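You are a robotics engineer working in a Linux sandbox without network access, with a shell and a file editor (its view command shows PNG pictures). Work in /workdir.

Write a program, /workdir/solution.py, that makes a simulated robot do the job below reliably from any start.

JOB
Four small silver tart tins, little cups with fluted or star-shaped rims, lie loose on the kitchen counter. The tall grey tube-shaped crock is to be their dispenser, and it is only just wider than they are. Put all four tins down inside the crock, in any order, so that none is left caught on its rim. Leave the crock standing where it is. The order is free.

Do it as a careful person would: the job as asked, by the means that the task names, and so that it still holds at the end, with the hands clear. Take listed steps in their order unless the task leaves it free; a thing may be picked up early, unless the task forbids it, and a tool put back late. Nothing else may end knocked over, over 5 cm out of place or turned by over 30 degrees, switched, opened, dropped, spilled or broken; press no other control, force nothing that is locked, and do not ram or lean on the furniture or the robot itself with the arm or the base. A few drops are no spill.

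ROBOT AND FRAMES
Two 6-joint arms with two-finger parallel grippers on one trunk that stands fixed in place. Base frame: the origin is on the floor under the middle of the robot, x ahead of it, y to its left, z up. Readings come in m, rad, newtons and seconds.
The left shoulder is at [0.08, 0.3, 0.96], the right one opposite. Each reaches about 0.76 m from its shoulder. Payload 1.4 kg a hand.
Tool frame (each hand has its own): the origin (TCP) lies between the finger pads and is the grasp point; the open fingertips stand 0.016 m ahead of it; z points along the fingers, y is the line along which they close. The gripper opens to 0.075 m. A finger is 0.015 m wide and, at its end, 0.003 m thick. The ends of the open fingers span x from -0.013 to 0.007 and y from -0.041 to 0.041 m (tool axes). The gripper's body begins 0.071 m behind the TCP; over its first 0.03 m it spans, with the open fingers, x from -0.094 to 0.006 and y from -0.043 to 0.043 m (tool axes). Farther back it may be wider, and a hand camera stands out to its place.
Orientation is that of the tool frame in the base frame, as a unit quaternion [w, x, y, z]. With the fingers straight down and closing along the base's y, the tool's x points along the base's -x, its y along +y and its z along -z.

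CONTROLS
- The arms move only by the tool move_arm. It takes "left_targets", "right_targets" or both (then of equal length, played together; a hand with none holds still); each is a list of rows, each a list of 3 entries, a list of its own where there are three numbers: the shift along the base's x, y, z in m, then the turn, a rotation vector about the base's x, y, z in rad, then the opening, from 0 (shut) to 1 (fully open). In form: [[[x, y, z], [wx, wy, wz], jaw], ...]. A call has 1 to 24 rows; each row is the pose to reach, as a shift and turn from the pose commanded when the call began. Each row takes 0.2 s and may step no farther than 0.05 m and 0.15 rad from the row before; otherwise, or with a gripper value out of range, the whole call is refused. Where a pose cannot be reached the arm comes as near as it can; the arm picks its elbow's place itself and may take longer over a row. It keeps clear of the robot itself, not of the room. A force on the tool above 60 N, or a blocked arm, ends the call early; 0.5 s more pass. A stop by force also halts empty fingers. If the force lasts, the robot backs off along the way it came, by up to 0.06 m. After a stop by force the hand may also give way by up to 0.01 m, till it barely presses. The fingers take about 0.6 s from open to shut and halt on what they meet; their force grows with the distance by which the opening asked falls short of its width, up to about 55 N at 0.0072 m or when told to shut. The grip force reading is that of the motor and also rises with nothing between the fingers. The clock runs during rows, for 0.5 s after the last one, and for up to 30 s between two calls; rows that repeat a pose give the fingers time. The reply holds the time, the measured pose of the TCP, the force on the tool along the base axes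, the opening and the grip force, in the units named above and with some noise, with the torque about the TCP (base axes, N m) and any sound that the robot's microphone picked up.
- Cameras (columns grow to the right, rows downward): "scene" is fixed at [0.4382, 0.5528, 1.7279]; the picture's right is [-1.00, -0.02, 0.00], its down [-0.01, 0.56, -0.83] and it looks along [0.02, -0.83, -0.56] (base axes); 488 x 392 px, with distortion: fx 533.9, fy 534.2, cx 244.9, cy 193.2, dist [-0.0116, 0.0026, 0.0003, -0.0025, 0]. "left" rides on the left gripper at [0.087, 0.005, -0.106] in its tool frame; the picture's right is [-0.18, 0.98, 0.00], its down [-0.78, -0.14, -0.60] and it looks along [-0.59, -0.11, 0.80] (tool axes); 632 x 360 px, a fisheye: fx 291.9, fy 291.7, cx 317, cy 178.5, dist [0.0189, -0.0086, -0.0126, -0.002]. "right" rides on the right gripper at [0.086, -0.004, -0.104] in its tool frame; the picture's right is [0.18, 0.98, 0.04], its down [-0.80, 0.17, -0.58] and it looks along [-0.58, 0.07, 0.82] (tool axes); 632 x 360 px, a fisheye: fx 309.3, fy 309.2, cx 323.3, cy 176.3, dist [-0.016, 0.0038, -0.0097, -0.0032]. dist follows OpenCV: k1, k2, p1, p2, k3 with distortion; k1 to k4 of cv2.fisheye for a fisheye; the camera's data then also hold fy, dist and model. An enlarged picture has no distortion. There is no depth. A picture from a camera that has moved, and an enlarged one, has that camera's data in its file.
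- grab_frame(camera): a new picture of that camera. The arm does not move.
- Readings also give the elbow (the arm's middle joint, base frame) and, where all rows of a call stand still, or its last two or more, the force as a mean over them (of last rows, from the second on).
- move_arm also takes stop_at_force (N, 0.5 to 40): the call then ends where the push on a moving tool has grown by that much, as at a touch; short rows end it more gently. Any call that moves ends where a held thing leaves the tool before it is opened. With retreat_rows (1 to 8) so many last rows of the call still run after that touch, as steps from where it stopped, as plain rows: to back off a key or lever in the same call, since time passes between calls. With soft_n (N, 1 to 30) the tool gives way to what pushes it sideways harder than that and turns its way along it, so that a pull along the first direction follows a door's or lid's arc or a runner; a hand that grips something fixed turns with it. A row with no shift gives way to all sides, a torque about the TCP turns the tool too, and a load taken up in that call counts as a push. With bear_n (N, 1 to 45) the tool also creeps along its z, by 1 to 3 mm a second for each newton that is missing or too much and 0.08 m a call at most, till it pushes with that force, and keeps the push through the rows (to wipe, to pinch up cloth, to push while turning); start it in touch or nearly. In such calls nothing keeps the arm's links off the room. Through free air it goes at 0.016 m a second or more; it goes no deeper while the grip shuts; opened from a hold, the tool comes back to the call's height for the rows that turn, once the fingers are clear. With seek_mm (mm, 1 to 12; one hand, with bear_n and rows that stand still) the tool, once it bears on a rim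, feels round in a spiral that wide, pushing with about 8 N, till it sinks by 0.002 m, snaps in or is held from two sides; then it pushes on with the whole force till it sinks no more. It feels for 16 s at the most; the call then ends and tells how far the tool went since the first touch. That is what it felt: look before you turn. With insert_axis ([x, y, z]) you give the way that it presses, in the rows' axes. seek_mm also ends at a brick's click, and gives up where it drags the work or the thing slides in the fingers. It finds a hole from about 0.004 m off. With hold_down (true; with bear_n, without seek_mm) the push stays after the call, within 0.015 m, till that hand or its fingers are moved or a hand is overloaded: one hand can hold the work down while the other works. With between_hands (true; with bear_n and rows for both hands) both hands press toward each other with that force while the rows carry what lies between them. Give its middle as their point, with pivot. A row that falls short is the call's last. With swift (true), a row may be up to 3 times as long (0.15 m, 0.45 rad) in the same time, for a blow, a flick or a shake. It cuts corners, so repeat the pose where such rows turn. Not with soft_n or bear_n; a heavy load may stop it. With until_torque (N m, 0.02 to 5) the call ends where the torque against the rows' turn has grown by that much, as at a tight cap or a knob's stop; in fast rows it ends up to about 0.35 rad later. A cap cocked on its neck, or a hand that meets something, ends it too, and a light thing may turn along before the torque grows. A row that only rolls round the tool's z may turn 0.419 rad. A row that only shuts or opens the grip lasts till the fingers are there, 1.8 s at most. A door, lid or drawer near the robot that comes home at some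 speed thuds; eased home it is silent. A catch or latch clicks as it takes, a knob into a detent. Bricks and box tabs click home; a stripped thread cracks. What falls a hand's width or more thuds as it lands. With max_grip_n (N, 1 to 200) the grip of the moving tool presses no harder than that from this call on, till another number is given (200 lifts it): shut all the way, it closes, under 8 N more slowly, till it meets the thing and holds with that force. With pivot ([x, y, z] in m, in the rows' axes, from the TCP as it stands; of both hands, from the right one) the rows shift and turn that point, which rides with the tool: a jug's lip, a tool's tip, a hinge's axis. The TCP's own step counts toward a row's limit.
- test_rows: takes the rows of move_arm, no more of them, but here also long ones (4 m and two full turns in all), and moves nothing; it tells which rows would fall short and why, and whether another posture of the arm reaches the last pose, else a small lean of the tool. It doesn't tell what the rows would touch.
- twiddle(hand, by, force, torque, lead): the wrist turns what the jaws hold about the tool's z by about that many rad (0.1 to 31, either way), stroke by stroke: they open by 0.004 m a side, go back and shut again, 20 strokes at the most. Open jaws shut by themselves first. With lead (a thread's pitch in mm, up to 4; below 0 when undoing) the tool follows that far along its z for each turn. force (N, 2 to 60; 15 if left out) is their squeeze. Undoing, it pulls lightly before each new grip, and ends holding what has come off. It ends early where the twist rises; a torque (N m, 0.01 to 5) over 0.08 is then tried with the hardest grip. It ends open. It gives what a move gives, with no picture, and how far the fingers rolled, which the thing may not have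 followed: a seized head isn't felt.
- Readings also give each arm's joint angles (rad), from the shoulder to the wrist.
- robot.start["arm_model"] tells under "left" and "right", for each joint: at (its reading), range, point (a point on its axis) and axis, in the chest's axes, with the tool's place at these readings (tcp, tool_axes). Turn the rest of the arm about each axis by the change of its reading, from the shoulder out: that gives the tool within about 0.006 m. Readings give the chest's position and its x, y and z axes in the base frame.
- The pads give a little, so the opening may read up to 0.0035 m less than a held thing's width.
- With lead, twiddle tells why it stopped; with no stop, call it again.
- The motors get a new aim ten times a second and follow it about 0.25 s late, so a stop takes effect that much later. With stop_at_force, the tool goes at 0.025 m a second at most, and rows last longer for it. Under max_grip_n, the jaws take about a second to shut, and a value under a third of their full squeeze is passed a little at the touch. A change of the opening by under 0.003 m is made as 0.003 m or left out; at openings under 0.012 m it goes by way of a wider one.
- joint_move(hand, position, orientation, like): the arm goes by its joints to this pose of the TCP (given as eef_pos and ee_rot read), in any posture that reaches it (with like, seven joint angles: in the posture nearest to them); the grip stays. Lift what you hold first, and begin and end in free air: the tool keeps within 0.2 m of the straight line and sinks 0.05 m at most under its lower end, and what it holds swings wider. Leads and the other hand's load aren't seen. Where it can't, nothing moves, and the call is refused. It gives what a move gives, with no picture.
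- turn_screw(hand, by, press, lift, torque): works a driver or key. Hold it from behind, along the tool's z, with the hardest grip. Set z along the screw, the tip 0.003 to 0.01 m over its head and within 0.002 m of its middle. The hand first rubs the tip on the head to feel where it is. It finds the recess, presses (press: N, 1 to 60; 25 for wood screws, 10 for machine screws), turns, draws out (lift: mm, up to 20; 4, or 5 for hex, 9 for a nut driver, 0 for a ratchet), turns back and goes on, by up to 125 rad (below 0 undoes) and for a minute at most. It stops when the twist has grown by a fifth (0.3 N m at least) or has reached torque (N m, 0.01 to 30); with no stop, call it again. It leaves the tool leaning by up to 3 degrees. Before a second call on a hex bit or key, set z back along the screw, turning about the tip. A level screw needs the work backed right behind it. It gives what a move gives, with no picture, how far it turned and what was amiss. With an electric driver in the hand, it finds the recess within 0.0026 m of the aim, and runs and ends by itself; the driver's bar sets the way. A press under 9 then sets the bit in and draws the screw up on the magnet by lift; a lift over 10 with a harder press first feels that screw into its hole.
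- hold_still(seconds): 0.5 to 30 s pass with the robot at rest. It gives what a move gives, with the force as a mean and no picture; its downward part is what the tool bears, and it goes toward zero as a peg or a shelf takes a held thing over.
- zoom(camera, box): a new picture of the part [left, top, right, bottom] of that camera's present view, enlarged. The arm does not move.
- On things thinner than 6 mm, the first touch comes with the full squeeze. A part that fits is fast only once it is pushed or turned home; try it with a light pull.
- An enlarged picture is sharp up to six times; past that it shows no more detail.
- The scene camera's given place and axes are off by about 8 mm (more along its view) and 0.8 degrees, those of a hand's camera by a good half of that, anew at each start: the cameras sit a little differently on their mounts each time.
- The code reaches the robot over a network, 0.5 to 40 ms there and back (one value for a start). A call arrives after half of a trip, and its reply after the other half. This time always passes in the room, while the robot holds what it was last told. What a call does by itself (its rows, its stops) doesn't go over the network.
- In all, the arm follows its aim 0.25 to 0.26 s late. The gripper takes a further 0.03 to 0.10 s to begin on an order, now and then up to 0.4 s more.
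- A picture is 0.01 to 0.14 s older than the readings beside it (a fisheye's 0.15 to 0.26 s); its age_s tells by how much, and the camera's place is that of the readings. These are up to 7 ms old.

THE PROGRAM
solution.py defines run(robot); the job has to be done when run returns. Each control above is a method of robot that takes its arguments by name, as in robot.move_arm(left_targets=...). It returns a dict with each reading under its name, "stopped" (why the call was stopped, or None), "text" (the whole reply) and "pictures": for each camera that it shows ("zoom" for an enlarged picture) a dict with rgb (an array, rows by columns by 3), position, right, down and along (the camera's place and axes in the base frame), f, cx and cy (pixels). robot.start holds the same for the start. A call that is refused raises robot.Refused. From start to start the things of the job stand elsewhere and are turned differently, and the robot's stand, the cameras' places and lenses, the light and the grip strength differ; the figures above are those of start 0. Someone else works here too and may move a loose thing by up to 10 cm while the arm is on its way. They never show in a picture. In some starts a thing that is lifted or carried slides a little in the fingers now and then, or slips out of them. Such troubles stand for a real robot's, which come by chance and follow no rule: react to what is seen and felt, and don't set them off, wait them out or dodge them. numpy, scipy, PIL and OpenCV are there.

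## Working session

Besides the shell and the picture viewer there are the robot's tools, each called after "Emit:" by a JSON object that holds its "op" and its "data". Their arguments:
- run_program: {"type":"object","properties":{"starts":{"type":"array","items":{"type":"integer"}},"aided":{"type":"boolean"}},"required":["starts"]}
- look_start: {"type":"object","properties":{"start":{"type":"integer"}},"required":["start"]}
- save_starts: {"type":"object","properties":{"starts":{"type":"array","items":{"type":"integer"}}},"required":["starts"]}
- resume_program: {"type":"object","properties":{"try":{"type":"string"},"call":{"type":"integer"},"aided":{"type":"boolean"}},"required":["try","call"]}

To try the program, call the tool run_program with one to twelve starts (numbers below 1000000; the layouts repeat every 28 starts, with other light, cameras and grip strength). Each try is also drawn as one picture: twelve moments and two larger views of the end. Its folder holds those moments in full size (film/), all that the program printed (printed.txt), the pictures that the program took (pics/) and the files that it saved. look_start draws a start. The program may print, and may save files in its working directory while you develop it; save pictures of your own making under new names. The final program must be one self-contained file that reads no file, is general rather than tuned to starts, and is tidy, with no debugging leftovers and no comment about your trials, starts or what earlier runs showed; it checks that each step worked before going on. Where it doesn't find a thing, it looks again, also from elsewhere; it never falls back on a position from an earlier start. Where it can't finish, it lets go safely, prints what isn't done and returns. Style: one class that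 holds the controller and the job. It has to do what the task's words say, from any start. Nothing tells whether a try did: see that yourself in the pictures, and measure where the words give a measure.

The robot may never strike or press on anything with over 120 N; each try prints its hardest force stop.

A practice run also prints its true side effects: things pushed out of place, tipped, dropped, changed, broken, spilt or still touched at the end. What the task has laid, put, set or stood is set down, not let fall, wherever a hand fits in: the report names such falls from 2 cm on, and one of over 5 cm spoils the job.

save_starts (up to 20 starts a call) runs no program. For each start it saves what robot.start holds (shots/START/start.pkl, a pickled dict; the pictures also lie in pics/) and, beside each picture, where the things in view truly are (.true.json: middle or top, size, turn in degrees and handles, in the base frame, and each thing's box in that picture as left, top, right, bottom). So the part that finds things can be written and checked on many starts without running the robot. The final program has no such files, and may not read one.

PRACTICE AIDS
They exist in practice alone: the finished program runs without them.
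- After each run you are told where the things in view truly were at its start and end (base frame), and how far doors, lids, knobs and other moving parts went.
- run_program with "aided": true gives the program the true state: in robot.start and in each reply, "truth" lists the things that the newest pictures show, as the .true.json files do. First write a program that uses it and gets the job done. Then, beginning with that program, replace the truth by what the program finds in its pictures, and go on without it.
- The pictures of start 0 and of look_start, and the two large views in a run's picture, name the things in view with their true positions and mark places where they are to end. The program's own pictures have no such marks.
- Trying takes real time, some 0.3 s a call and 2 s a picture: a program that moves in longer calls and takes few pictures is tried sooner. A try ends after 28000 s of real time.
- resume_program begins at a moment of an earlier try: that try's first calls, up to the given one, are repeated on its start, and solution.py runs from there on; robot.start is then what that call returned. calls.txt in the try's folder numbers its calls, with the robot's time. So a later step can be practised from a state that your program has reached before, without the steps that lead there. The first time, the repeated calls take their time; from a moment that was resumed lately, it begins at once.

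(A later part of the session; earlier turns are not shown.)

Emit:
{"op": "run_program", "data": {"starts": [306,282,291], "aided": true}}

```text
start 306: the program ran to its end; ended at 273 s after 217 calls; force stops 0; side effects: none; picture: runs/022_start306/film.png
truly, at the start (base frame, m): tart tin middle [0.437, -0.241, 0.885], turned -15.0 degrees; utensil crock middle [0.576, -0.05, 0.943], turned 35.0 degrees; tart tin middle [0.572, -0.191, 0.885], turned -177.0 degrees; tart tin middle [0.572, 0.104, 0.885], turned 166.0 degrees; tart tin middle [0.41, -0.105, 0.885], turned -165.0 degrees; candle drawer middle [0.555, -0.031, 0.755], slid to 0.0 (shut 0.0, open 0.345)
truly, at the end (base frame, m): utensil crock middle [0.575, -0.05, 0.943], turned 36.0 degrees; tart tin middle [0.564, -0.03, 0.922], turned -180.0 degrees; tart tin middle [0.562, -0.029, 0.913], turned -179.0 degrees
truly, parts that move: candle drawer slides from 0 (shut) to 345 (open) mm: 0 at the start, 0 to 0 on the way, 0 at the end; faucet spout turns from 0 (shut) to 92 (open) degrees: 0 at the start, 0 to 0 on the way, 0 at the end; drinking water tap turns from 0 (shut) to 50 (open) degrees: -0 at the start, -0 to -0 on the way, -0 at the end
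Trouble at 53 s: the tin hasn't gone down into the crock
Trouble at 166 s: the tin isn't where it was
Not done: 3 of 4 tins were seen to go into the crock; no other was found.
time 273 cpu 75 pics 124

start 282: the program ran to its end; ended at 177 s after 150 calls; force stops 0; side effects: none; picture: runs/022_start282/film.png
truly, at the start (base frame, m): tart tin middle [0.557, -0.084, 0.854], turned -7.0 degrees; utensil crock middle [0.606, 0.038, 0.91], turned -92.0 degrees; tart tin middle [0.601, -0.183, 0.854], turned -19.0 degrees; tart tin middle [0.44, 0.166, 0.854], turned 118.0 degrees; tart tin middle [0.412, -0.03, 0.854], turned 99.0 degrees; candle drawer middle [0.559, 0.019, 0.729], slid to 0.0 (shut 0.0, open 0.333); drinking water tap middle [0.793, -0.397, 0.896], turned to -0.0 degrees (shut 0.0, open 50.0); faucet spout middle [0.781, -0.533, 0.912], turned to 0.0 degrees (shut 0.0, open 92.0)
truly, at the end (base frame, m): tart tin middle [0.617, 0.04, 0.881], turned -32.0 degrees; utensil crock middle [0.606, 0.038, 0.91], turned -92.0 degrees; tart tin middle [0.622, 0.037, 0.87], turned 13.0 degrees; tart tin middle [0.56, -0.054, 0.854], turned 150.0 degrees; tart tin middle [0.622, 0.037, 0.861], turned 102.0 degrees
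truly, parts that move: candle drawer slides from 0 (shut) to 333 (open) mm: 0 at the start, 0 to 0 on the way, 0 at the end; drinking water tap turns from 0 (shut) to 50 (open) degrees: -0 at the start, -0 to -0 on the way, -0 at the end; faucet spout turns from 0 (shut) to 92 (open) degrees: 0 at the start, 0 to 0 on the way, 0 at the end; paper towel roll turns from 0 (shut) to 360 (open) degrees: 0 at the start, 0 to 0 on the way, 0 at the end; hot tap turns from 0 (shut) to 70 (open) degrees: 0 at the start, 0 to 0 on the way, 0 at the end
All four tins are down inside the crock.
time 169 cpu 47 pics 79

start 291: the program ran to its end; ended at 170 s after 149 calls; force stops 0; side effects: cookie mould on the floor; picture: runs/022_start291/film.png
truly, at the start (base frame, m): tart tin middle [0.511, -0.096, 0.877], turned -61.0 degrees; utensil crock middle [0.645, -0.038, 0.936], turned 26.0 degrees; tart tin middle [0.604, -0.171, 0.877], turned 36.0 degrees; tart tin middle [0.473, 0.207, 0.877], turned 65.0 degrees; tart tin middle [0.428, 0.042, 0.877], turned 10.0 degrees; candle drawer middle [0.574, 0.042, 0.748], slid to 0.0 (shut 0.0, open 0.343); slotted wooden block middle [0.753, 0.124, 0.967], turned 20.0 degrees
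truly, at the end (base frame, m): tart tin middle [0.588, 0.162, 0.01], turned -168.0 degrees; utensil crock middle [0.646, -0.037, 0.936], turned 26.0 degrees; tart tin middle [0.633, -0.019, 0.906], turned 46.0 degrees; tart tin middle [0.63, -0.021, 0.897], turned 46.0 degrees; tart tin middle [0.634, -0.018, 0.884], turned -10.0 degrees
truly, parts that move: candle drawer slides from 0 (shut) to 343 (open) mm: 0 at the start, 0 to 0 on the way, 0 at the end; paper towel roll turns from 0 (shut) to 360 (open) degrees: 0 at the start, 0 to 0 on the way, 0 at the end; drinking water tap turns from 0 (shut) to 50 (open) degrees: -0 at the start, -0 to -0 on the way, -0 at the end; faucet spout turns from 0 (shut) to 92 (open) degrees: 0 at the start, 0 to 0 on the way, 0 at the end; hot tap turns from 0 (shut) to 70 (open) degrees: 0 at the start, 0 to 0 on the way, 0 at the end
All four tins are down inside the crock.
time 163 cpu 47 pics 79
```

```bash
cd /workdir && for d in runs/022*; do echo == $d; grep -E "SURVEY|PICK|PRINT" $d/out.txt | cut -c1-190 | head -9; done; python3 gaps.py 022
```

```text
== runs/022_start282
SURVEY 21 [(0, 0.68, [626, 42, 980]), (6, 0.93, [559, -81, 870]), (10, 0.96, [603, -179, 870]), (6, 0.89, [414, -29, 870]), (5, 0.92, [441, 166, 870])] glimpses []
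PICK left kind 5 [441, 166, 870] roll 90 tilt 26 heading -19 cost 0.06
PICK left kind 6 [414, -29, 870] roll 90 tilt 26 heading -43 cost 0.06
PICK right kind 10 [603, -179, 870] roll -90 tilt 26 heading 13 cost 0.33
PICK right kind 6 [559, -81, 870] roll -90 tilt 26 heading 24 cost 0.30
SURVEY 79 [(0, 0.66, [626, 42, 980])] glimpses []
PRINT All four tins are down inside the crock.
PRINT time 169 cpu 47 pics 79
== runs/022_start291
SURVEY 21 [(0, 0.89, [631, -20, 1003]), (6, 0.88, [509, -96, 887]), (5, 0.82, [467, 196, 887]), (10, 0.9, [601, -169, 887]), (6, 0.82, [425, 37, 887])] glimpses []
PICK right kind 6 [509, -96, 887] roll -90 tilt 26 heading 24 cost 0.18
PICK right kind 6 [425, 37, 887] roll -90 tilt 26 heading 43 cost 0.24
PICK right kind 5 [467, 196, 887] roll -90 tilt 28 heading 51 cost 0.24
PICK right kind 10 [601, -169, 887] roll 90 tilt 26 heading 14 cost 0.30
SURVEY 79 [(0, 0.89, [631, -20, 1003])] glimpses []
PRINT All four tins are down inside the crock.
PRINT time 163 cpu 47 pics 79
== runs/022_start306
SURVEY 21 [(0, 0.95, [562, -25, 1026]), (6, 0.85, [411, -95, 910]), (5, 0.88, [568, 109, 910]), (6, 0.86, [439, -226, 910])] glimpses []
PICK right kind 6 [411, -95, 910] roll -90 tilt 26 heading 30 cost 0.03
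PRINT Trouble at 53 s: the tin hasn't gone down into the crock
SURVEY 49 [(0, 0.56, [561, -22, 1026]), (5, 0.88, [568, 109, 910]), (6, 0.85, [439, -226, 910]), (6, 0.89, [546, 13, 1045])] glimpses []
PICK right kind 6 [439, -226, 910] roll -90 tilt 26 heading 11 cost 0.06
PICK left kind 5 [568, 109, 910] roll -90 tilt 26 heading -36 cost 0.23
PICK right kind 6 [546, 13, 1045] roll -90 tilt 32 heading 33 cost 0.13
PRINT Trouble at 166 s: the tin isn't where it was
SURVEY 89 [(0, 0.93, [561, -25, 1026]), (10, 0.59, [570, -177, 910])] glimpses []
022_start282 IN 3 75 p5 d4 p5 d4 p5 d3 p5 d4 grip 2,1,4,4 crock moved 0 minq 0.58 0.77 0.71 0.89 []
022_start291 IN 3 79 p5 d4 p5 d4 p5 d4 p5 d4 grip 5,4,4,1 crock moved 1 minq 0.80 0.82 0.87 0.82 []
022_start306 IN 4 66 p5 d4 p5 d4 p5 d4 p5 d4 grip 1,4,2,3 crock moved 1 minq 0.63 0.57 0.78 0.59 ["Trouble at 53 s: the tin hasn't gone down into the crock", "Trouble at 166 s: the tin isn't where it was", 'Not done: 3 of 4 tins were seen to go into the crock; no oth']
pick 12 entry mean [ 6.8 -1.9  0. ] sd [1.7 2.8 1.1] min [ 4.5 -7.8 -3. ] max [9.9 1.9 1.2] | final mean [-0.3 -0.6  0.4] sd [0.8 2.1 0.6]
deliver 12 entry mean [ 8.3  0.1 -1. ] sd [3.4 2.4 1.8] min [ 1.5 -4.2 -4.4] max [13.7  3.8  2.6] | final mean [-0.1  0.2 -0.6] sd [2.1 1.9 1.3]
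```

```bash
cd /workdir && cat src/main.py
```

```text
"""Puts four tart tins down inside the tall crock.

The scene camera finds the crock and the tins by their rims. Each tin is pinched by its near wall, lowered
into the crock's mouth and let go, all under the eye of the hand's camera, which is first set right by
where its own fingers show. Poses are 4 x 4 matrices; a thing's origin is the middle of its rim.
"""
from functools import partial
from itertools import product
from types import SimpleNamespace

import cv2
import numpy as np
from numpy.linalg import inv, norm
from scipy.spatial.transform import Rotation

TIN_COUNT = 4
USUAL_WIDTH = 0.066
# The middle and the half sizes of the area in front of the robot where things are looked for.
AHEAD, AROUND = (0.6, 0), (0.4, 0.9)

# Shapes, in tin widths. A thing's kind is the number of lobes of its rim.
TIN_WAVES = {5: 0.198, 6: 0.113, 10: 0.058}
TIN_RADIUS, TIN_HEIGHT, TIN_DEPTH, TIN_WALL, TIN_TAPER = 0.466, 0.295, 0.24, 0.025, 0.675
CROCK = 0
CROCK_BORE, CROCK_RADIUS, CROCK_FOOT, CROCK_SIDE = 0.621, 0.691, 0.668, 2.02
CROCK_HEIGHT, HANDLE_REACH = 2.08, 1.4

# A finger's outline in the tool frame, from its root over the tip and back, with the jaws shut.
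FINGER = np.array([[6, 26, -64], [6, 26, -56], [6.3, 20.8, -44], [6.1, 7.7, -12.1], [5.9, 2.8, 15.8],
                   [5.5, 0, 15.1], [-5, 0, 15.2], [-17.3, 0, 1.6], [-43, 1.7, -26.8], [-75, 3.5, -62]]) / 1000
# Balls (x, y, z, radius) that cover the fingers, the gripper, the wrist and the camera.
HAND = np.array([[0, 0, 0, 18], [-10, 0, -30, 28], [-45, 0, -50, 25], [-19, 20, -78, 30], [-19, -20, -78, 30],
                 [-69, 20, -78, 30], [-69, -20, -78, 30], [-44, 0, -120, 32], [-44, 0, -166, 50],
                 [-44, 0, -230, 45], [35, 0, -125, 22], [90, 0, -113, 28]]) / 1000
# The point between the fingertips that pinches a tin's wall.
PADS = np.array([0, 0, 0.01])
# The middle of what a hand's camera sees past the fingers.
CLEAR_SIGHT = np.array([-0.39, 0, 0.92])

# Openings of the jaws.
WIDE, AJAR, LOOSE, NARROW, SHUT = 0.075, 0.027, 0.014, 0.01, 0.0
GRIP_FORCE = 20
# Tilts of the fingers from straight down: along a tin's wall, the most for a safe pinch, the most of all.
WALL_SLOPE, SAFE_TILT, MOST_TILT = np.radians([26, 59, 69])
# Margins to an arm's limits, as spare() gives them.
SCANT, ENOUGH, AMPLE = 0.025, 0.06, 0.13
# How far a command lies off a free hand, for sag and friction.
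FREE_LAG = np.array([[-0.009, -0.009, -0.018], [0.009, 0.009, 0.028]])
EASY_REACH = 0.33
DRAG = 0.07
FAINT_EDGE = 0.012
# Qualities of a match.
SURE, LIKELY, POSSIBLE = 0.52, 0.42, 0.33

UP = np.array([0.0, 0.0, 1.0])
DOWN = np.diag([-1.0, 1.0, -1.0])


# Geometry

def unit(vectors):
    return vectors / (norm(vectors, axis=-1, keepdims=True) + 1e-12)


def level(vector):
    return unit(vector * [1, 1, 0])


def bearing(vector):
    return np.arctan2(vector[1], vector[0])


def turn(vector):
    return Rotation.from_rotvec(vector).as_matrix()


def turn_between(pose, goal):
    return Rotation.from_matrix(goal[:3, :3] @ pose[:3, :3].T).as_rotvec()


def frame(position=(0, 0, 0), axes=np.eye(3)):
    pose = np.eye(4)
    pose[:3, :3], pose[:3, 3] = axes, position
    return pose


def origin(pose):
    return pose[:3, 3]


def axis(pose):
    return pose[:3, 2]


def shifted(pose, shift):
    return frame(shift) @ pose


def turned(pose, rotation, pivot):
    return frame(pivot - rotation @ pivot, rotation) @ pose


def place(pose, points):
    return np.asarray(points) @ pose[:3, :3].T + origin(pose)


def ring(radius, height, count=30):
    angle = np.arange(count) * 2 * np.pi / count
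    return np.column_stack([radius * np.cos(angle), radius * np.sin(angle), np.full(count, height)])


def along(corners, per_side, closed=True):
    """Points spread over the sides of a polygon, and the sides' directions there."""
    sides = np.roll(corners, -1, 0) - corners
    if not closed:
        corners, sides = corners[:-1], sides[:-1]
    share = ((np.arange(per_side) + 0.5) / per_side)[:, None]
    return (corners[:, None] + share * sides[:, None]).reshape(-1, 3), np.repeat(unit(sides), per_side, 0)


# Models. An edge is a point, the point across from it if it is a band (else the same), and a direction.

def line(points, ways):
    return np.stack([points, points, ways], 1)


def band(corners, other_corners, per_side):
    return np.stack([along(other_corners, per_side)[0], *along(corners, per_side)], 1)


def tin_radius(kind, angle=np.arange(30) * np.pi / 15):
    return TIN_RADIUS * (1 + TIN_WAVES[kind] * np.cos(kind * angle))


def tin_hull(pose, width, margin=0.0):
    return place(pose, width * np.vstack([ring(0.5 + margin, 0), ring(0.35 + margin, -TIN_HEIGHT)]))


def tin_edges(kind, eye):
    """The rim, and as much of the floor's border as the wall leaves in sight."""
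    radius = tin_radius(kind)
    floor = line(*along(ring(radius * TIN_TAPER, -TIN_DEPTH), 2))
    rays = floor[:, :1] + unit(eye - floor[:, :1]) * np.linspace(0.04, 1, 25)[:, None]
    x, y, z = np.moveaxis(rays, 2, 0)
    wall = tin_radius(kind, np.arctan2(y, x)) * (1 + (1 - TIN_TAPER - 2 * TIN_WALL) * z / TIN_DEPTH - 2 * TIN_WALL)
    hidden = ((z < 0.02) & (np.hypot(x, y) > wall - 0.005)).any(1)
    return np.concatenate([band(ring(radius, 0), ring(radius - TIN_WALL, 0), 3), floor[~hidden]])


def crock_edges(eye):
    """The rim, the near half of the foot and the outline of both sides."""
    bore, foot = ring(CROCK_BORE, 0, 72), line(*along(ring(CROCK_FOOT, -CROCK_SIDE, 72), 1))[::2]
    edges = [line(*along(bore, 1)), band(bore, ring(CROCK_RADIUS, 0, 72), 1),
             foot[foot[:, 0, :2] @ eye[:2] > CROCK_FOOT ** 2]]
    spread = np.arccos(min(1, CROCK_RADIUS / norm(eye[:2])))
    side = np.array([[CROCK_RADIUS, 0, -0.15], [CROCK_FOOT, 0, -CROCK_SIDE]])
    edges += [line(*along(side @ turn((bearing(eye) + angle) * UP).T, 16, False)) for angle in (-spread, spread)]
    return np.concatenate(edges)


def rims(kind):
    """The rim of a kind of thing in each of its distinct turns: (turn, points, directions)."""
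    if kind == CROCK:
        circles = [along(ring(radius, 0, 90), 1) for radius in (CROCK_BORE, CROCK_BORE, CROCK_RADIUS)]
        return [(np.eye(3), *np.concatenate(circles, 1))]
    points, ways = along(ring(tin_radius(kind) - TIN_WALL / 2, 0), 4)
    turns = [turn(yaw * UP) for yaw in np.radians(np.arange(0, 360 // kind, 6))]
    return [(axes, points @ axes.T, ways @ axes.T) for axes in turns]


def fingers(opening):
    return [(FINGER + [0, opening / 2, 0]) * [1, side, 1] for side in (1, -1)]


# Pictures

def camera_pose(picture):
    axes = np.column_stack([picture[key] for key in ("right", "down", "along")])
    return frame(picture["position"], Rotation.from_matrix(axes).as_matrix())


def slope_tensor(tone):
    """Per pixel: edge energy, and the same weighted by cos and sin of twice the edge normal's angle."""
    gx, gy = (cv2.Scharr(tone, cv2.CV_32F, order, 1 - order, scale=1 / 32) for order in (1, 0))
    xx, yy, xy = (gx * gx).mean(2), (gy * gy).mean(2), (gx * gy).mean(2)
    return np.dstack([xx + yy, xx - yy, 2 * xy])


def make_view(picture, pose):
    """A picture made ready for edge matching; free marks the pixels that may be used."""
    tone = np.log(np.asarray(picture["rgb"], np.float32) + 30)
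    grey = tone.mean(2, keepdims=True)
    tone = cv2.GaussianBlur(grey, (0, 0), 0.8)[..., None] + 2 * cv2.GaussianBlur(tone - grey, (0, 0), 1.3)
    free = np.zeros(tone.shape[:2], np.float32)
    free[3:-3, 3:-3] = 1
    return SimpleNamespace(eye=origin(pose), axes=pose[:3, :3], f=picture["f"], tone=tone, free=free,
                           middle=np.array([picture["cx"], picture["cy"]]), slopes=slope_tensor(tone))


def project(view, points):
    local = (points - view.eye) @ view.axes
    return view.middle + view.f * local[..., :2] / np.maximum(local[..., 2:], 0.01)


def sample(image, pixels):
    if pixels.ndim == 2:
        return sample(image, pixels[None])[0]
    return cv2.remap(image, np.clip(pixels, -9, 9999).astype(np.float32), None, cv2.INTER_LINEAR)


def cover(view, points):
    """Leaves what a convex body hides out of the view."""
    outline = cv2.convexHull(np.int32(project(view, points)))
    cv2.fillConvexPoly(view.free, outline, 0)
    cv2.polylines(view.free, [outline], True, 0, 8)


def cover_hand(view, tool, opening):
    for finger in fingers(opening):
        root = [finger[0, 0], finger[-1, 1], finger[0, 2]]
        for corner, next_corner in zip(finger, finger[1:]):
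            cover(view, place(tool, [root, corner, next_corner]))
        cover(view, place(tool, list(product((-0.094, 0.008), (0, 1.2 * finger[0, 1]), (-0.062, -0.11)))))


def edge_peaks(view, edges, reach):
    """How clearly the picture shows each edge at each sideways step of up to reach pixels, and their normals."""
    steps = np.arange(-reach, reach + 0.1, 0.5)
    first, second = project(view, edges[:, 0]), project(view, edges[:, 1])
    normals = unit(project(view, edges[:, 0] + 1e-4 * edges[:, 2]) - first)[:, ::-1] * [1, -1]
    half = np.abs(((second - first) * normals).sum(1, keepdims=True)) / 2
    half = np.where(half > 0, np.maximum(half, 1.1), 0)
    nx, ny = normals[:, :1], normals[:, 1:]
    strength = 0
    for side in (-1, 1):
        pixels = (first + second)[:, None] / 2 + (steps + side * half)[..., None] * normals[:, None]
        total, cos2, sin2 = np.moveaxis(sample(view.slopes, pixels), 2, 0)
        aligned = 2.5 * (cos2 * (nx * nx - ny * ny) + sin2 * 2 * nx * ny) - 1.5 * total
        strength = strength + np.maximum(aligned, 0) ** 0.25 * sample(view.free, pixels) / 2
    strength = strength ** 2
    crest = strength >= cv2.dilate(strength, np.ones((1, 5)))
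    crest[:, [0, -1]] = False
    share = strength / (cv2.dilate(strength, np.ones((1, 21))) + 1e-9)
    return steps, crest * share * strength ** 2 / (strength ** 2 + FAINT_EDGE ** 2), normals


def fit(view, model, start, scale, slack):
    """Moves a model till its edges lie on the picture's; slack is how far (m, rad) it may be off.

    Gives the pose and the share of the edges in sight that the picture bears out."""
    pose, prior = start, np.diag(np.repeat(slack, 3) ** -2.0)
    for reach in (14, 10, 7, 5, 4, 4):
        edges = model(place(inv(pose), view.eye) / scale) @ pose[:3, :3].T
        edges[:, :2] = edges[:, :2] * scale + origin(pose)
        in_sight = sample(view.free, project(view, edges[:, 0])) > 0.9
        if in_sight.mean() < 0.4:
            return pose, 0.0
        steps, peaks, normals = edge_peaks(view, edges[in_sight], reach)
        points = edges[in_sight, :2].mean(1)
        local = (points - view.eye) @ view.axes
        pull = np.column_stack([normals, -(normals * local[:, :2]).sum(1) / local[:, 2]])
        pull = view.f / local[:, 2:] * pull @ view.axes.T
        jacobian = np.hstack([pull, np.cross(points - origin(pose), pull)])
        moved, change = np.r_[origin(pose) - origin(start), turn_between(start, pose)], np.zeros(6)
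        for blur in reach * np.geomspace(0.45, 0.2, 6):
            belief = peaks * np.exp(-0.5 * ((steps - (jacobian @ change)[:, None]) / blur) ** 2)
            mass = belief.sum(1) + 1e-9
            weighted = jacobian.T * (mass / (mass + 0.3) / (2 * blur) ** 2)
            change = np.linalg.solve(weighted @ jacobian + prior, weighted @ (belief @ steps / mass) - prior @ moved)
        pose = frame(origin(pose) + change[:3], turn(change[3:]) @ pose[:3, :3])
    return pose, (peaks * np.exp(-0.5 * steps ** 2)).max(1).mean()


def fit_thing(view, kind, guess, width):
    model = crock_edges if kind == CROCK else partial(tin_edges, kind)
    pose, quality = fit(view, model, guess, width, (0.1 * norm(origin(guess) - view.eye), 0.2))
    toppled = axis(pose) @ axis(guess) < np.cos(0.26)
    return SimpleNamespace(kind=kind, pose=pose, quality=0.0 if toppled else quality)


def edge_directions(tone):
    """Per pixel: cos and sin of twice the edge normal's angle, weighted by how well the edge stands out."""
    slopes = cv2.GaussianBlur(slope_tensor(tone), (0, 0), 0.7)
    energy = slopes[..., 0] + 0.5 * cv2.GaussianBlur(slopes[..., 0], (0, 0), 2.5) + (1.5 * FAINT_EDGE) ** 2
    return slopes[..., 1:] / energy[..., None]


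def direction_votes(ways):
    return np.column_stack([ways[:, 1] ** 2 - ways[:, 0] ** 2, -2 * ways[:, 0] * ways[:, 1]]) / len(ways)


def find_mount(picture, mount, opening):
    """A hand camera's pose in its tool frame, corrected by where the fingers show, and the fit's quality."""
    view = make_view(picture, mount)
    points, ways = np.concatenate([along(finger[2:-1], 8, False) for finger in fingers(opening)], 1)
    votes = direction_votes(unit(project(view, points + 1e-4 * ways) - project(view, points)))
    shifts = np.mgrid[-12:13, -10:11, -12:13].reshape(3, -1).T * 0.0015
    field = cv2.GaussianBlur(edge_directions(view.tone), (0, 0), 2)
    score = (sample(field, project(view, points + shifts[:, None])) * votes).sum((1, 2))
    fits = []
    for _ in range(8):
        shift = shifts[score.argmax()]
        score[norm(shifts - shift, axis=1) < 0.004] = -1
        fits.append(fit(view, lambda eye: line(points, ways), frame(shift), 1, (0.005, 0.004)))
    pose, quality = max(fits, key=lambda result: result[1])
    return inv(pose) @ mount, quality


def plane_field(views, grid, cell):
    """The pictures' edge directions, laid out on a flat grid of points as if seen from straight above it."""
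    field = np.zeros((*grid.shape[:2], 2), np.float32)
    for view in views:
        pixels = project(view, grid)
        free = cv2.erode(sample(view.free, pixels), np.ones((5, 5))) > 0.9
        if free.any():
            per_cell = cell * view.f / norm(grid[free].mean(0) - view.eye)
            tone = cv2.GaussianBlur(view.tone, (0, 0), max(0.3, 0.35 * per_cell))
            field[free] = edge_directions(sample(tone, pixels))[free]
    return cv2.GaussianBlur(field, (0, 0), 0.7)


def likely_rims(views, plane, reach, kinds, width, doubt, count):
    """The likeliest rims within reach of a plane's origin, as (kind, pose).

    The plane's distance may be off by the share doubt; a rim is put at the depth that its size tells."""
    cell, pad = width / 60, 52
    ticks = [cell * np.arange(-half, half + 1) for half in np.full(2, np.divide(reach, cell) + pad, int)]
    grid = place(plane, np.stack(np.meshgrid(*ticks, 0.0), -1)[:, :, 0])
    field, grid = plane_field(views, grid, cell), grid[pad:-pad, pad:-pad]
    best, which, shapes = np.full(grid.shape[:2], -1, np.float32), np.zeros(grid.shape[:2], int), []
    for kind in kinds:
        scales = 1 + np.linspace(-doubt, doubt, 2 * round(doubt / (0.025 if kind == CROCK else 0.04)) + 1)
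        for (axes, points, ways), scale in product(rims(kind), scales):
            columns, rows, _ = np.rint(points * scale * width / cell + pad).astype(int).T
            stamp = np.zeros((2 * pad + 1, 2 * pad + 1, 2), np.float32)
            np.add.at(stamp, (rows, columns), direction_votes(ways))
< truncated lines 338-643 >
....opening(arm))
        if quality < SURE:
            raise RuntimeError(f"the {arm.name} camera doesn't show its fingers")
        arm.mount = mount

    def true_pose(self, arm):
        """The tool's pose, with the lean that its readings miss."""
        pose = self.pose(arm)
        return turned(pose, arm.lean, origin(pose))

    def look(self, arm):
        if arm.mount is None:
            self.calibrate(arm)
        tool = self.true_pose(arm)
        view = make_view(self.hand_picture(arm), tool @ arm.mount)
        cover_hand(view, tool, self.opening(arm))
        return view

    def locate(self, arm, view, thing):
        """Finds a standing thing anew. As it is upright, it also tells how the hand truly leans."""
        for reach, doubt in ((0.025, 0.08), (0.14, 0.2)):
            seen = find_near(view, thing, self.width, reach, doubt)
            unmoved_crock = thing.kind == CROCK and apart(seen, thing) < 0.012
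            if seen.quality > (LIKELY if unmoved_crock else SURE):
                righting = turn(np.cross(axis(seen.pose), UP))
                if Rotation.from_matrix(righting @ arm.lean).magnitude() < 0.2:
                    arm.lean = righting @ arm.lean
                    seen.pose = turned(seen.pose, righting, origin(self.pose(arm)))
                thing.pose = seen.pose
                return
        raise RuntimeError(f"the {'crock' if thing.kind == CROCK else 'tin'} isn't where it was")

    def measure(self, crock):
        """Finds the things' size, the counter's height and the scene camera's error from two looks at the crock."""
        mouth = origin(crock.pose)
        arm = min(self.arms, key=lambda arm: norm(mouth - arm.base))
        outward, distance = level(mouth - arm.base), norm((mouth - arm.base)[:2])
        seen = SimpleNamespace(kind=CROCK, pose=frame(mouth))
        eyes, rays = [], []
        for short, above in ((0.24, 0.2), (0.1, 0.08)):
            point = mouth - short * outward + above * UP - max(0, distance - 0.7) * outward
            goal = hand_pose(point, bearing(outward), np.radians(48), np.sign(arm.base[1]) * np.pi / 2)
            self.travel(arm, raised(arm, goal, point[2]))
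            self.locate(arm, self.look(arm), seen)
            eyes.append(origin(self.true_pose(arm) @ arm.mount))
            rays.append((origin(seen.pose) - eyes[-1]) / self.width)
        by_travel = norm(eyes[1] - eyes[0]) / norm(rays[1] - rays[0])
        by_scene = (self.scene.eye[2] - eyes[1][2]) / (rays[1][2] - (mouth - self.scene.eye)[2] / self.width)
        if abs(by_scene / by_travel - 1) > 0.15:
            raise RuntimeError("the looks at the crock don't agree")
        self.width = 0.85 * by_travel + 0.15 * by_scene
        self.counter = eyes[1][2] + (rays[1][2] - CROCK_HEIGHT) * self.width
        seen.pose = frame(mouth)
        self.stand(seen, self.counter)
        self.scene_shift = 0.7 * (eyes[1] + rays[1] * self.width - origin(seen.pose))

    def search(self):
        """Looks with the hands for tins that the scene camera doesn't see."""
        behind = SimpleNamespace(kind=None, pose=shifted(self.crock.pose, -0.5 * self.width * UP - self.scene_shift))
        self.stand(behind, self.counter)
        foot = frame([*origin(self.crock.pose)[:2], behind.pose[2, 3]])
        for spot in (*self.glimpses, origin(behind.pose), *place(foot, ring(0.2, 0, 7))[1:]):
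            arm = min(self.arms, key=lambda arm: norm(spot - arm.base))
            outward, distance = level(spot - arm.base), norm((spot - arm.base)[:2])
            if distance < 0.25 or abs(bearing(outward)) > 1.2:
                continue
            point = arm.base + np.clip(distance - 0.12, 0.25, 0.5) * outward
            options = [raised(arm, hand_pose(point, bearing(outward), tilt, 0), self.travel_height() + 0.01)
                       for tilt in np.arange(0, 0.65, 0.1)]
            self.travel(arm, max(options, key=lambda pose: unit(place(inv(pose), spot) - HAND[-1, :3]) @ CLEAR_SIGHT))
            arm.lean = np.eye(3)
            view = self.look(arm)
            guesses = likely_rims([view], frame(spot), 0.22, TIN_WAVES, self.width, 0.12, 6)
            self.note_tins(fit_thing(view, *guess, self.width) for guess in guesses)
            if self.tins:
                return

    # Planning

    def above(self, arm, pose):
        """The pose at travel height from which the hand comes down to a pose."""
        return raised(arm, shifted(pose, -0.04 * level(axis(pose))), self.travel_height())

    def pinch_point(self, tin, forward):
        """Where the pads have to be to pinch the tin's near wall."""
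        across = unit(np.cross(np.cross(axis(tin.pose), forward), axis(tin.pose)))
        return origin(tin.pose) - self.width * (0.39 * across + 0.11 * axis(tin.pose))

    def clearance(self, pose):
        """How far the hand stays from the crock's side."""
        centres = place(pose, HAND[:, :3]) - origin(self.crock.pose)
        beside = norm(centres[:, :2], axis=1) - CROCK_RADIUS * self.width - HAND[:, 3]
        return np.maximum(beside, 4 * (centres[:, 2] - HAND[:, 3])).min()

    def pose_over_crock(self, arm, roll):
        outward = level(origin(self.crock.pose) - arm.base)
        point = origin(self.crock.pose) - 0.35 * self.width * outward + 0.012 * UP
        return steepest_pose(arm, point, bearing(outward), roll)

    def plan(self, tin, nearer=0.0):
        """The arm and the pinch that tilt the hand least and keep it best clear of the crock and its handle.

        A tin that seems just out of reach is worth a closer look: it is then taken to lie so much nearer."""
        plans = []
        for arm, roll in product(self.arms, (np.pi / 2, -np.pi / 2)):
            over = self.pose_over_crock(arm, roll)
            for veer in np.radians(np.arange(-75, 76, 15)) if over is not None else ():
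                heading = bearing(origin(tin.pose) - arm.base) + veer
                forward = turn(heading * UP)[:, 0]
                pinch = steepest_pose(arm, self.pinch_point(tin, forward) - nearer * forward, heading, roll)
                if pinch is None:
                    continue
                above = self.above(arm, pinch)
                dragged = shifted(pinch, -DRAG * forward * (tilt_of(pinch) > SAFE_TILT))
                room = min(self.clearance(pose) for pose in (*path_between(arm, above, pinch, 5), dragged))
                wanted = (HANDLE_REACH - CROCK_RADIUS) * self.width + 0.02
                behind = origin(pinch) - 0.03 * forward
                crowded = sum(max(0, 0.06 - norm(origin(other.pose) - behind)) for other in self.tins if other is not tin)
                cost = (30 * max(0, wanted - room) + 300 * max(0, 0.012 - room) + 40 * crowded + 0.4 * abs(veer)
                        + 2 * (tilt_of(pinch) - WALL_SLOPE) ** 2 + 3 * (tilt_of(over) - WALL_SLOPE) ** 2
                        + 0.02 * abs(roll - posture_of(arm, self.pose(arm))[6]) + 100 * nearer)
                if room > 0:
                    plans.append(SimpleNamespace(tin=tin, arm=arm, roll=roll, forward=forward, pinch=pinch,
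                                                 above=above, cost=cost, room=room, veer=veer, over=over))
        return min(plans, key=lambda plan: plan.cost, default=None)

    # The job

    def headroom(self, arm, pinch, tin):
        """How far above the pinch the hand has to stay while its open fingers would touch the counter."""
        lowest = place(turned(pinch, arm.lean, origin(pinch)), np.vstack(fingers(AJAR)))[:, 2].min()
        return max(0, tin.pose[2, 3] - TIN_HEIGHT * self.width + 0.001 - lowest)

    def straddle(self, plan):
        """Sets the open fingers astride the tin's wall and gives the pinch; None if the tin lies elsewhere by now."""
        arm, tin, pinch = plan.arm, plan.tin, plan.pinch

        def aim():
            nonlocal pinch
            self.locate(arm, self.look(arm), tin)
            point = self.pinch_point(tin, plan.forward) + 0.003 * pinch[:3, 0]
            near = norm(point - origin(self.pose(arm))) < 0.05
            limits = (tilt_of(pinch), SCANT) if near else (WALL_SLOPE, ENOUGH)
            pinch = steepest_pose(arm, point, bearing(plan.forward), plan.roll, *limits)
            if pinch is None or norm((point - place(plan.pinch, PADS))[:2]) > 0.035:
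                return None
            return shifted(pinch, self.headroom(arm, pinch, tin) * UP)

        self.travel(arm, plan.above)
        arm.lean, arm.opening = np.eye(3), AJAR
        return pinch if self.close_in(arm, aim, 0.004) else None

    def pick(self, plan):
        """Pinches the tin and lifts it. False if it needs a new plan: it was moved, or was first dragged nearer."""
        arm, tin, pinch = plan.arm, plan.tin, self.straddle(plan)
        if pinch is None:
            return False
        height = max(0, self.pose(arm)[2, 3] - pinch[2, 3])
        if tilt_of(pinch) > SAFE_TILT:
            self.set_jaws(arm, NARROW, -height)
            self.move(arm, shifted(self.pose(arm), -DRAG * plan.forward), 0.25)
            self.set_jaws(arm, AJAR, height)
            tin.pose = shifted(tin.pose, -DRAG * plan.forward)
            return False
        self.set_jaws(arm, SHUT, -height)
        arm.taken_at = self.pose(arm)
        level_hand = hand_pose(place(pinch, PADS), bearing(plan.forward), WALL_SLOPE, plan.roll)
        arm.load = SimpleNamespace(kind=tin.kind, pose=inv(level_hand) @ tin.pose)
        self.check_grip(arm)
        self.move(arm, drawn_in(arm, shifted(arm.taken_at, 0.04 * UP), ENOUGH), 0.4)
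        self.move(arm, raised(arm, pinch, self.travel_height()), 0.7)
        self.check_grip(arm)
        return True

    def holds(self, arm):
        return arm.load is not None and self.opening(arm) > 0.0005

    def check_grip(self, arm):
        if not self.holds(arm):
            raise RuntimeError("there is no tin in the fingers")

    def load_as_expected(self, arm):
        return SimpleNamespace(kind=arm.load.kind, pose=self.true_pose(arm) @ arm.load.pose)

    def release_point(self, arm, pose):
        """Where the pads have to be for the tin to hang amid the mouth, as deep as the opening fingers allow."""
        tool = turned(pose, arm.lean, origin(pose))
        tin, mouth = tool @ arm.load.pose, origin(self.crock.pose)
        hanging = turned(tin, turn(np.cross(axis(tin), UP)), place(tool, [0, 0, FINGER[:, 2].max()]))
        tool = shifted(tool, mouth + 0.003 * level(axis(tool)) - origin(hanging))
        outline = place(tool, np.vstack([along(finger, 12, False)[0] for finger in fingers(LOOSE + 0.003)])) - mouth
        out = norm(outline[:, :2], axis=1)
        over_rim = (out > CROCK_BORE * self.width - 0.002) & (out < CROCK_RADIUS * self.width + 0.004)
        return place(tool, PADS) + (0.002 - outline[over_rim, 2].min(initial=0.01)) * UP

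    def deliver(self, arm, roll):
        """Lowers the held tin into the crock's mouth, lets it go and checks that it has gone down."""
        over = self.pose_over_crock(arm, roll)

        def aim():
            nonlocal over
            self.check_grip(arm)
            view = self.look(arm)
            seen = find_askew(view, self.load_as_expected(arm), self.width, 0.025)
            if seen:
                arm.load.pose = inv(self.true_pose(arm)) @ seen.pose
            cover(view, tin_hull(self.load_as_expected(arm).pose, self.width, 0.05))
            self.locate(arm, view, self.crock)
            over = steepest_pose(arm, self.release_point(arm, over), bearing(axis(over)), roll, tilt_of(over), SCANT)
            return over

        self.move(arm, self.above(arm, over), 0.7)
        if not self.close_in(arm, aim, 0.0035):
            raise RuntimeError("the crock is out of reach")
        self.set_jaws(arm, LOOSE)
        self.move(arm, drawn_in(arm, shifted(self.pose(arm), 0.03 * UP), SCANT), 0.3)
        self.move(arm, self.above(arm, over), 0.5)
        view = self.look(arm)
        on_finger = self.load_as_expected(arm)
        on_rim = SimpleNamespace(kind=arm.load.kind, pose=shifted(self.crock.pose, 0.2 * self.width * UP))
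        arm.load = None
        for guess, reach in ((on_finger, 0.025), (on_rim, 0.05)):
            seen = find_askew(view, guess, self.width, reach)
            if seen and seen.pose[2, 3] > self.crock.pose[2, 3] - 0.3 * self.width:
                raise RuntimeError("the tin hasn't gone down into the crock")
        self.locate(arm, view, self.crock)

    def let_go(self, arm):
        """Sets a tin that is still held back where it was taken, and lifts the open hand clear."""
        if self.holds(arm) and arm.opening == SHUT:
            if norm((origin(self.pose(arm)) - origin(arm.taken_at))[:2]) > 0.03:
                self.travel(arm, self.above(arm, arm.taken_at))
            self.close_in(arm, lambda: arm.taken_at, 0.008)
        arm.load = None
        if arm.opening < AJAR:
            self.set_jaws(arm, AJAR, 0.003)
        self.rise(arm)

    def load_next_tin(self):
        plans = list(filter(None, (self.plan(tin) or self.plan(tin, 0.03) for tin in self.tins)))
        if not plans:
            raise RuntimeError("no tin is within reach")
        plan = min(plans, key=lambda plan: plan.cost + 0.2 * norm(origin(plan.above) - origin(self.pose(plan.arm))))
        if self.pick(plan):
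            self.tins = [tin for tin in self.tins if tin is not plan.tin]
            self.deliver(plan.arm, plan.roll)
            self.inside += 1

    def advance(self):
        """Takes the job one step further. True once a fresh look shows no tin outside the crock."""
        if not self.tins:
            self.survey()
        if not self.tins and self.inside < TIN_COUNT:
            self.search()
        if not self.tins:
            return True
        self.load_next_tin()
        return False

    def attempt(self, step, *arguments):
        """Runs a step and gives its result; if it doesn't work, says so and gives None."""
        try:
            return step(*arguments)
        except (RuntimeError, self.robot.Refused) as trouble:
            print(f"Trouble at {self.readings['time']:.0f} s: {trouble}")
            return None

    def work(self):
        finished, rounds = False, 0
        while not finished and rounds < 8 + 3 * min(self.inside, TIN_COUNT):
            finished, rounds = self.attempt(self.advance), rounds + 1
            if finished is None:
                self.tins = []
                for arm in self.arms:
                    self.attempt(self.let_go, arm)
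        for arm in self.arms:
            self.attempt(self.park, arm)
        if finished and self.inside >= TIN_COUNT:
            print("All four tins are down inside the crock.")
        else:
            rest = "no other was found" if finished else "the rest could not be put in"
            print(f"Not done: {self.inside} of {TIN_COUNT} tins were seen to go into the crock; {rest}.")


def run(robot):
    TinLoader(robot).work()
```

```bash
cd /workdir && cat src/wrap.py mk.sh x4.py gaps.py show.py; ls runs | tail -20
```

```text
# ---- development wrapper
import pickle, time as _time, builtins, traceback
np.set_printoptions(suppress=True, precision=3, linewidth=200)
_f = open('out.txt', 'w')
def log(*a): builtins.print(*a, file=_f, flush=True)
def print(*a): builtins.print(*a); log('PRINT', *a)
def mm(v): return np.round(np.asarray(v) * 1000).astype(int).tolist()
class Tap:
    def __init__(s, r): s.r = r; s.log = []; s.start = r.start; s.last = r.start; s.truth = r.start.get('truth'); s.Refused = r.Refused; s.stack = []
    def __getattr__(s, k): return getattr(s.r, k)
    def move_arm(s, **kw):
        o = s.r.move_arm(**kw); h = 'left' if 'left_targets' in kw else 'right'; rows = kw[h + '_targets']
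        err = np.array(o[h + '_eef_pos']) - s.last[h + '_eef_pos'] - rows[-1][0]
        extra = [l for l in o['text'].split('\n') if l and not l.startswith(('time', 'left_', 'right_', 'chest', 'left joints', 'right joints'))]
        log(f"  t={o['time']:.1f} {'/'.join(s.stack[-2:])} {h} n={len(rows)} d={mm(rows[-1][0])} rot={np.degrees(norm(rows[-1][1])):.0f} at {mm(o[h + '_eef_pos'])} err {mm(err)} F {o[h + '_contact_force']} open {o[h + '_opening']}", extra or '')
        s.last = o; return o
    def zoom(s, **kw):
        o = s.r.zoom(**kw); p = dict(o['pictures']['zoom']); s.truth = o.get('truth')
        p['jpg'] = cv2.imencode('.jpg', p.pop('rgb')[..., ::-1], [cv2.IMWRITE_JPEG_QUALITY, 96])[1]
        s.log.append(dict(tag=kw['camera'] + 'z:' + '/'.join(s.stack[-2:]), pic=p, truth=s.truth, fits=[], state={k: v for k, v in s.last.items() if k not in ('pictures', 'truth', 'text')}))
        return o
def _mouth(cr):
    a = np.radians(cr['yaw'] - 90); k = (cr['size'][1] - cr['size'][0]) / 2
    return np.array([cr['centre'][0] - k * np.cos(a), cr['centre'][1] - k * np.sin(a), cr['foot_top_z'][1]])
def _err(tap, thing):
    if not tap.truth: return ''
    c = [_mouth(t) for t in tap.truth if 'crock' in t['name']] if thing.kind == CROCK else [np.r_[t['centre'][:2], t['centre'][2] + 0.01] for t in tap.truth if t['name'] == 'tart tin']
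    if not c: return ''
    x = min(c, key=lambda x: norm(origin(thing.pose) - x)); return 'err %s true %s' % (mm(origin(thing.pose) - x), mm(x))
def run(robot):
    global fit_thing, find_near
    tap = Tap(robot); t0 = _time.process_time(); fit0, near0 = fit_thing, find_near
    def fit_thing(view, kind, guess, width):
        r = fit0(view, kind, guess, width)
        tap.log[-1]['fits'].append((kind, r.quality, inv(frame(view.eye, view.axes)) @ r.pose, width)); return r
    def find_near(view, thing, *a):
        r = near0(view, thing, *a); tap.q = r.quality; return r
    def trace(name, after=None):
        f = getattr(TinLoader, name)
        def g(self, *a):
            tap.stack.append(name)
            if name == 'pick': p = a[0]; log('PICK', p.arm.name, 'kind', p.tin.kind, mm(origin(p.tin.pose)), 'roll %.0f tilt %.0f heading %.0f cost %.2f' % (np.degrees(p.roll), np.degrees(tilt_of(p.pinch)), np.degrees(bearing(axis(p.pinch))), p.cost))
            try: r = f(self, *a)
            finally: tap.stack.pop()
            if after: after(self, *a)
            return r
        setattr(TinLoader, name, g)
    def located(self, arm, view, thing):
        load = ''
        if arm.load is not None:
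            q = max([f[1] for f in tap.log[-1]['fits'] if f[0]], default=0)
            load = 'load q %.2f %s %s %s' % (q, mm(origin(arm.load.pose)), axis(arm.load.pose).round(2), _err(tap, self.load_as_expected(arm)))
        log(f' pic {len(tap.log) - 1} LOC kind {thing.kind} q {tap.q:.2f}', mm(origin(thing.pose)), _err(tap, thing), 'lean', np.degrees(Rotation.from_matrix(arm.lean).as_rotvec()).round(1), load)
    def surveyed(self):
        log('SURVEY', len(tap.log), [(t.kind, round(float(t.quality), 2), mm(origin(t.pose))) for t in [self.crock] + self.tins], 'glimpses', [mm(g) for g in self.glimpses])
    def measured(self, crock):
        tr = [t for t in tap.start.get('truth') or [] if 'crock' in t['name']]
        log('MEASURE', self.width, self.counter, *getattr(self, 'debug', ()), *([tr[0]['size'][2] / 2.085, tr[0]['foot_top_z'][0]] if tr else []))
    ci = TinLoader.close_in
    def close_in(self, arm, aim, tol):
        def aim2():
            g = aim()
            if g is not None:
                gap = place(inv(g), origin(self.pose(arm))); sg = np.sign(g[2, 1])
                log('   GAP %s ahead %.1f fwd %.1f side %.1f tilt %.0f' % (tap.stack[0], -gap[2] * 1000, sg * gap[1] * 1000, gap[0] * 1000, np.degrees(tilt_of(g))))
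            return g
        return ci(self, arm, aim2, tol)
    TinLoader.close_in = close_in
    for n in ('pick', 'deliver', 'search', 'let_go', 'park', 'rise', 'travel', 'close_in', 'set_jaws', 'calibrate'): trace(n)
    trace('locate', located); trace('survey', surveyed); trace('measure', measured)
    job = TinLoader(tap)
    try:
        if 'hook' in globals(): hook(job, tap)
        job.work()
    except Exception: log(traceback.format_exc()); raise
    finally:
        pickle.dump(tap.log, open('log.pkl', 'wb'))
        print('time %.0f cpu %.0f pics %d' % (tap.last['time'], _time.process_time() - t0, len(tap.log)))
cat src/main.py src/wrap.py $1 > solution.py


def hook(job, tap):
    """Test: the first tin is set on the rim."""
    deliver, rp, n = job.deliver, job.release_point, [0]
    def d(arm, roll):
        n[0] += 1
        if n[0] == 1:
            side = -np.cross(UP, level(origin(job.crock.pose) - arm.base)) * np.sign(roll)
            job.release_point = lambda a, p: rp(a, p) + 0.6 * job.width * side + (origin(job.crock.pose)[2] + 0.015 - rp(a, p)[2]) * UP
            try: return deliver(arm, roll)
            finally: job.release_point = rp
        return deliver(arm, roll)
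    job.deliver = d
import sys,glob,re,pickle,numpy as np
from dev import mouth
np.set_printoptions(suppress=True,precision=1)
rows={'pick':[], 'deliver':[]}
for d in sorted(sum((glob.glob(f'runs/{a}*') for a in sys.argv[1:]),[])):
    T=open(d+'/out.txt').read(); seqs=[]; cur=None; last=None
    for l in T.split('\n'):
        m=re.match(r'\s+GAP (\w+) ahead (\S+) fwd (\S+) side (\S+) tilt (\S+)',l)
        if l.startswith('PICK'): last=None
        if m and m[1] in rows:
            if m[1]!=last: cur=[]; seqs.append((m[1],cur)); last=m[1]
            cur.append([float(x) for x in m.groups()[1:]])
    for k,c in seqs: rows[k].append(np.array(c))
    cr=re.findall(r'LOC kind 0 .*? true (\[.*?\])',T)
    mv=np.linalg.norm(np.subtract(eval(cr[0]),eval(cr[-1]))) if cr else -1
    tr=pickle.load(open(d+'/log.pkl','rb'))[-1]['truth'] or []; M=[mouth(t) for t in tr if 'crock' in t['name']]
    ins=[round(1000*(M[0][2]-t['foot_top_z'][1])) for t in tr if t['name']=='tart tin' and M and np.linalg.norm(t['centre'][:2]-M[0][:2])<0.035]
    print(d[5:],'IN',len(ins),min(ins,default=0),' '.join('%s%d'%(k[0],len(c)) for k,c in seqs),'grip',','.join(str(int(x)) for x in re.findall(r'pick/set_jaws.* open 0.0(\d\d)',T)),'crock moved %.0f'%mv,'minq',min(re.findall(r'LOC kind [1-9]\d? q (\S+)',T),default=0),min(re.findall(r'LOC kind 0 q (\S+)',T),default=0),min(re.findall(r'load q (\S+)',T),default=0),min(re.findall(r'\([1-9]0?, (0.\d+), ',T),default=0),[x[:60] for x in re.findall(r'PRINT (Tr.*|Not.*)',T)])
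for k,R in rows.items():
    first=np.array([r[r[:,0]<15][0] for r in R if (r[:,0]<15).any()]); fin=np.array([r[-1] for r in R if r[-1][0]<15])
    print(k,len(R),'entry mean',first.mean(0)[:3],'sd',first.std(0)[:3],'min',first.min(0)[:3],'max',first.max(0)[:3],'| final mean',fin.mean(0)[:3],'sd',fin.std(0)[:3])
import sys,pickle,re
sys.path.insert(0,'src')
from main import *
from mont import montage
def load(d):
    L=pickle.load(open(d+'/log.pkl','rb'))
    return L
def pic(e):
    p=dict(e['pic']); p['rgb']=cv2.imdecode(p['jpg'],1)[...,::-1]; return p
def drawfits(e,fits=None,least=0.3):
    p=pic(e); im=p['rgb'][...,::-1].copy(); v=SimpleNamespace(eye=np.zeros(3),axes=np.eye(3),f=p['f'],middle=np.array([p['cx'],p['cy']])); done=[]
    for kind,q,P,w in sorted(e['fits'] if fits is None else fits,key=lambda f:-f[1]):
        if q<least or any(k==kind and norm(origin(P)-o)<0.03 for k,o in done): continue
        done.append((kind,origin(P)))
        E=(crock_edges if kind==0 else partial(tin_edges,kind))(place(inv(P),[0,0,0])/w)
        for x in project(v,place(P,E[:,1]*w)): cv2.circle(im,(int(x[0]*8),int(x[1]*8)),9,(0,255,0) if q>SURE else (0,0,255),-1,cv2.LINE_AA,3)
        c=project(v,origin(P)); cv2.putText(im,'%d %.2f'%(kind,q),(int(c[0])-30,int(c[1])),0,0.7,(255,0,255),2)
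    return im
if __name__=='__main__':
    ims=[];labels=[]
    cols=int(sys.argv[1])
    for d,rx in zip(sys.argv[2::2],sys.argv[3::2]):
        for i,e in enumerate(load('runs/'+d)):
            if re.search(rx,f"{i} {e['tag']}"): ims.append(drawfits(e)); labels.append(f"{d[9:]}: {i} {e['tag']}")
    M=montage(ims,cols,1,labels); k=min(1,1800/M.shape[1])
    cv2.imwrite('v/z.jpg',cv2.resize(M,None,fx=k,fy=k,interpolation=cv2.INTER_AREA))
019_start288
019_start290
019_start291
019_start294
019_start295
020_start296
020_start298
020_start299
020_start301
020_start302
020_start304
020_start305
020_start306
021_start281
021_start282
021_start291
021_start306
022_start282
022_start291
022_start306
```

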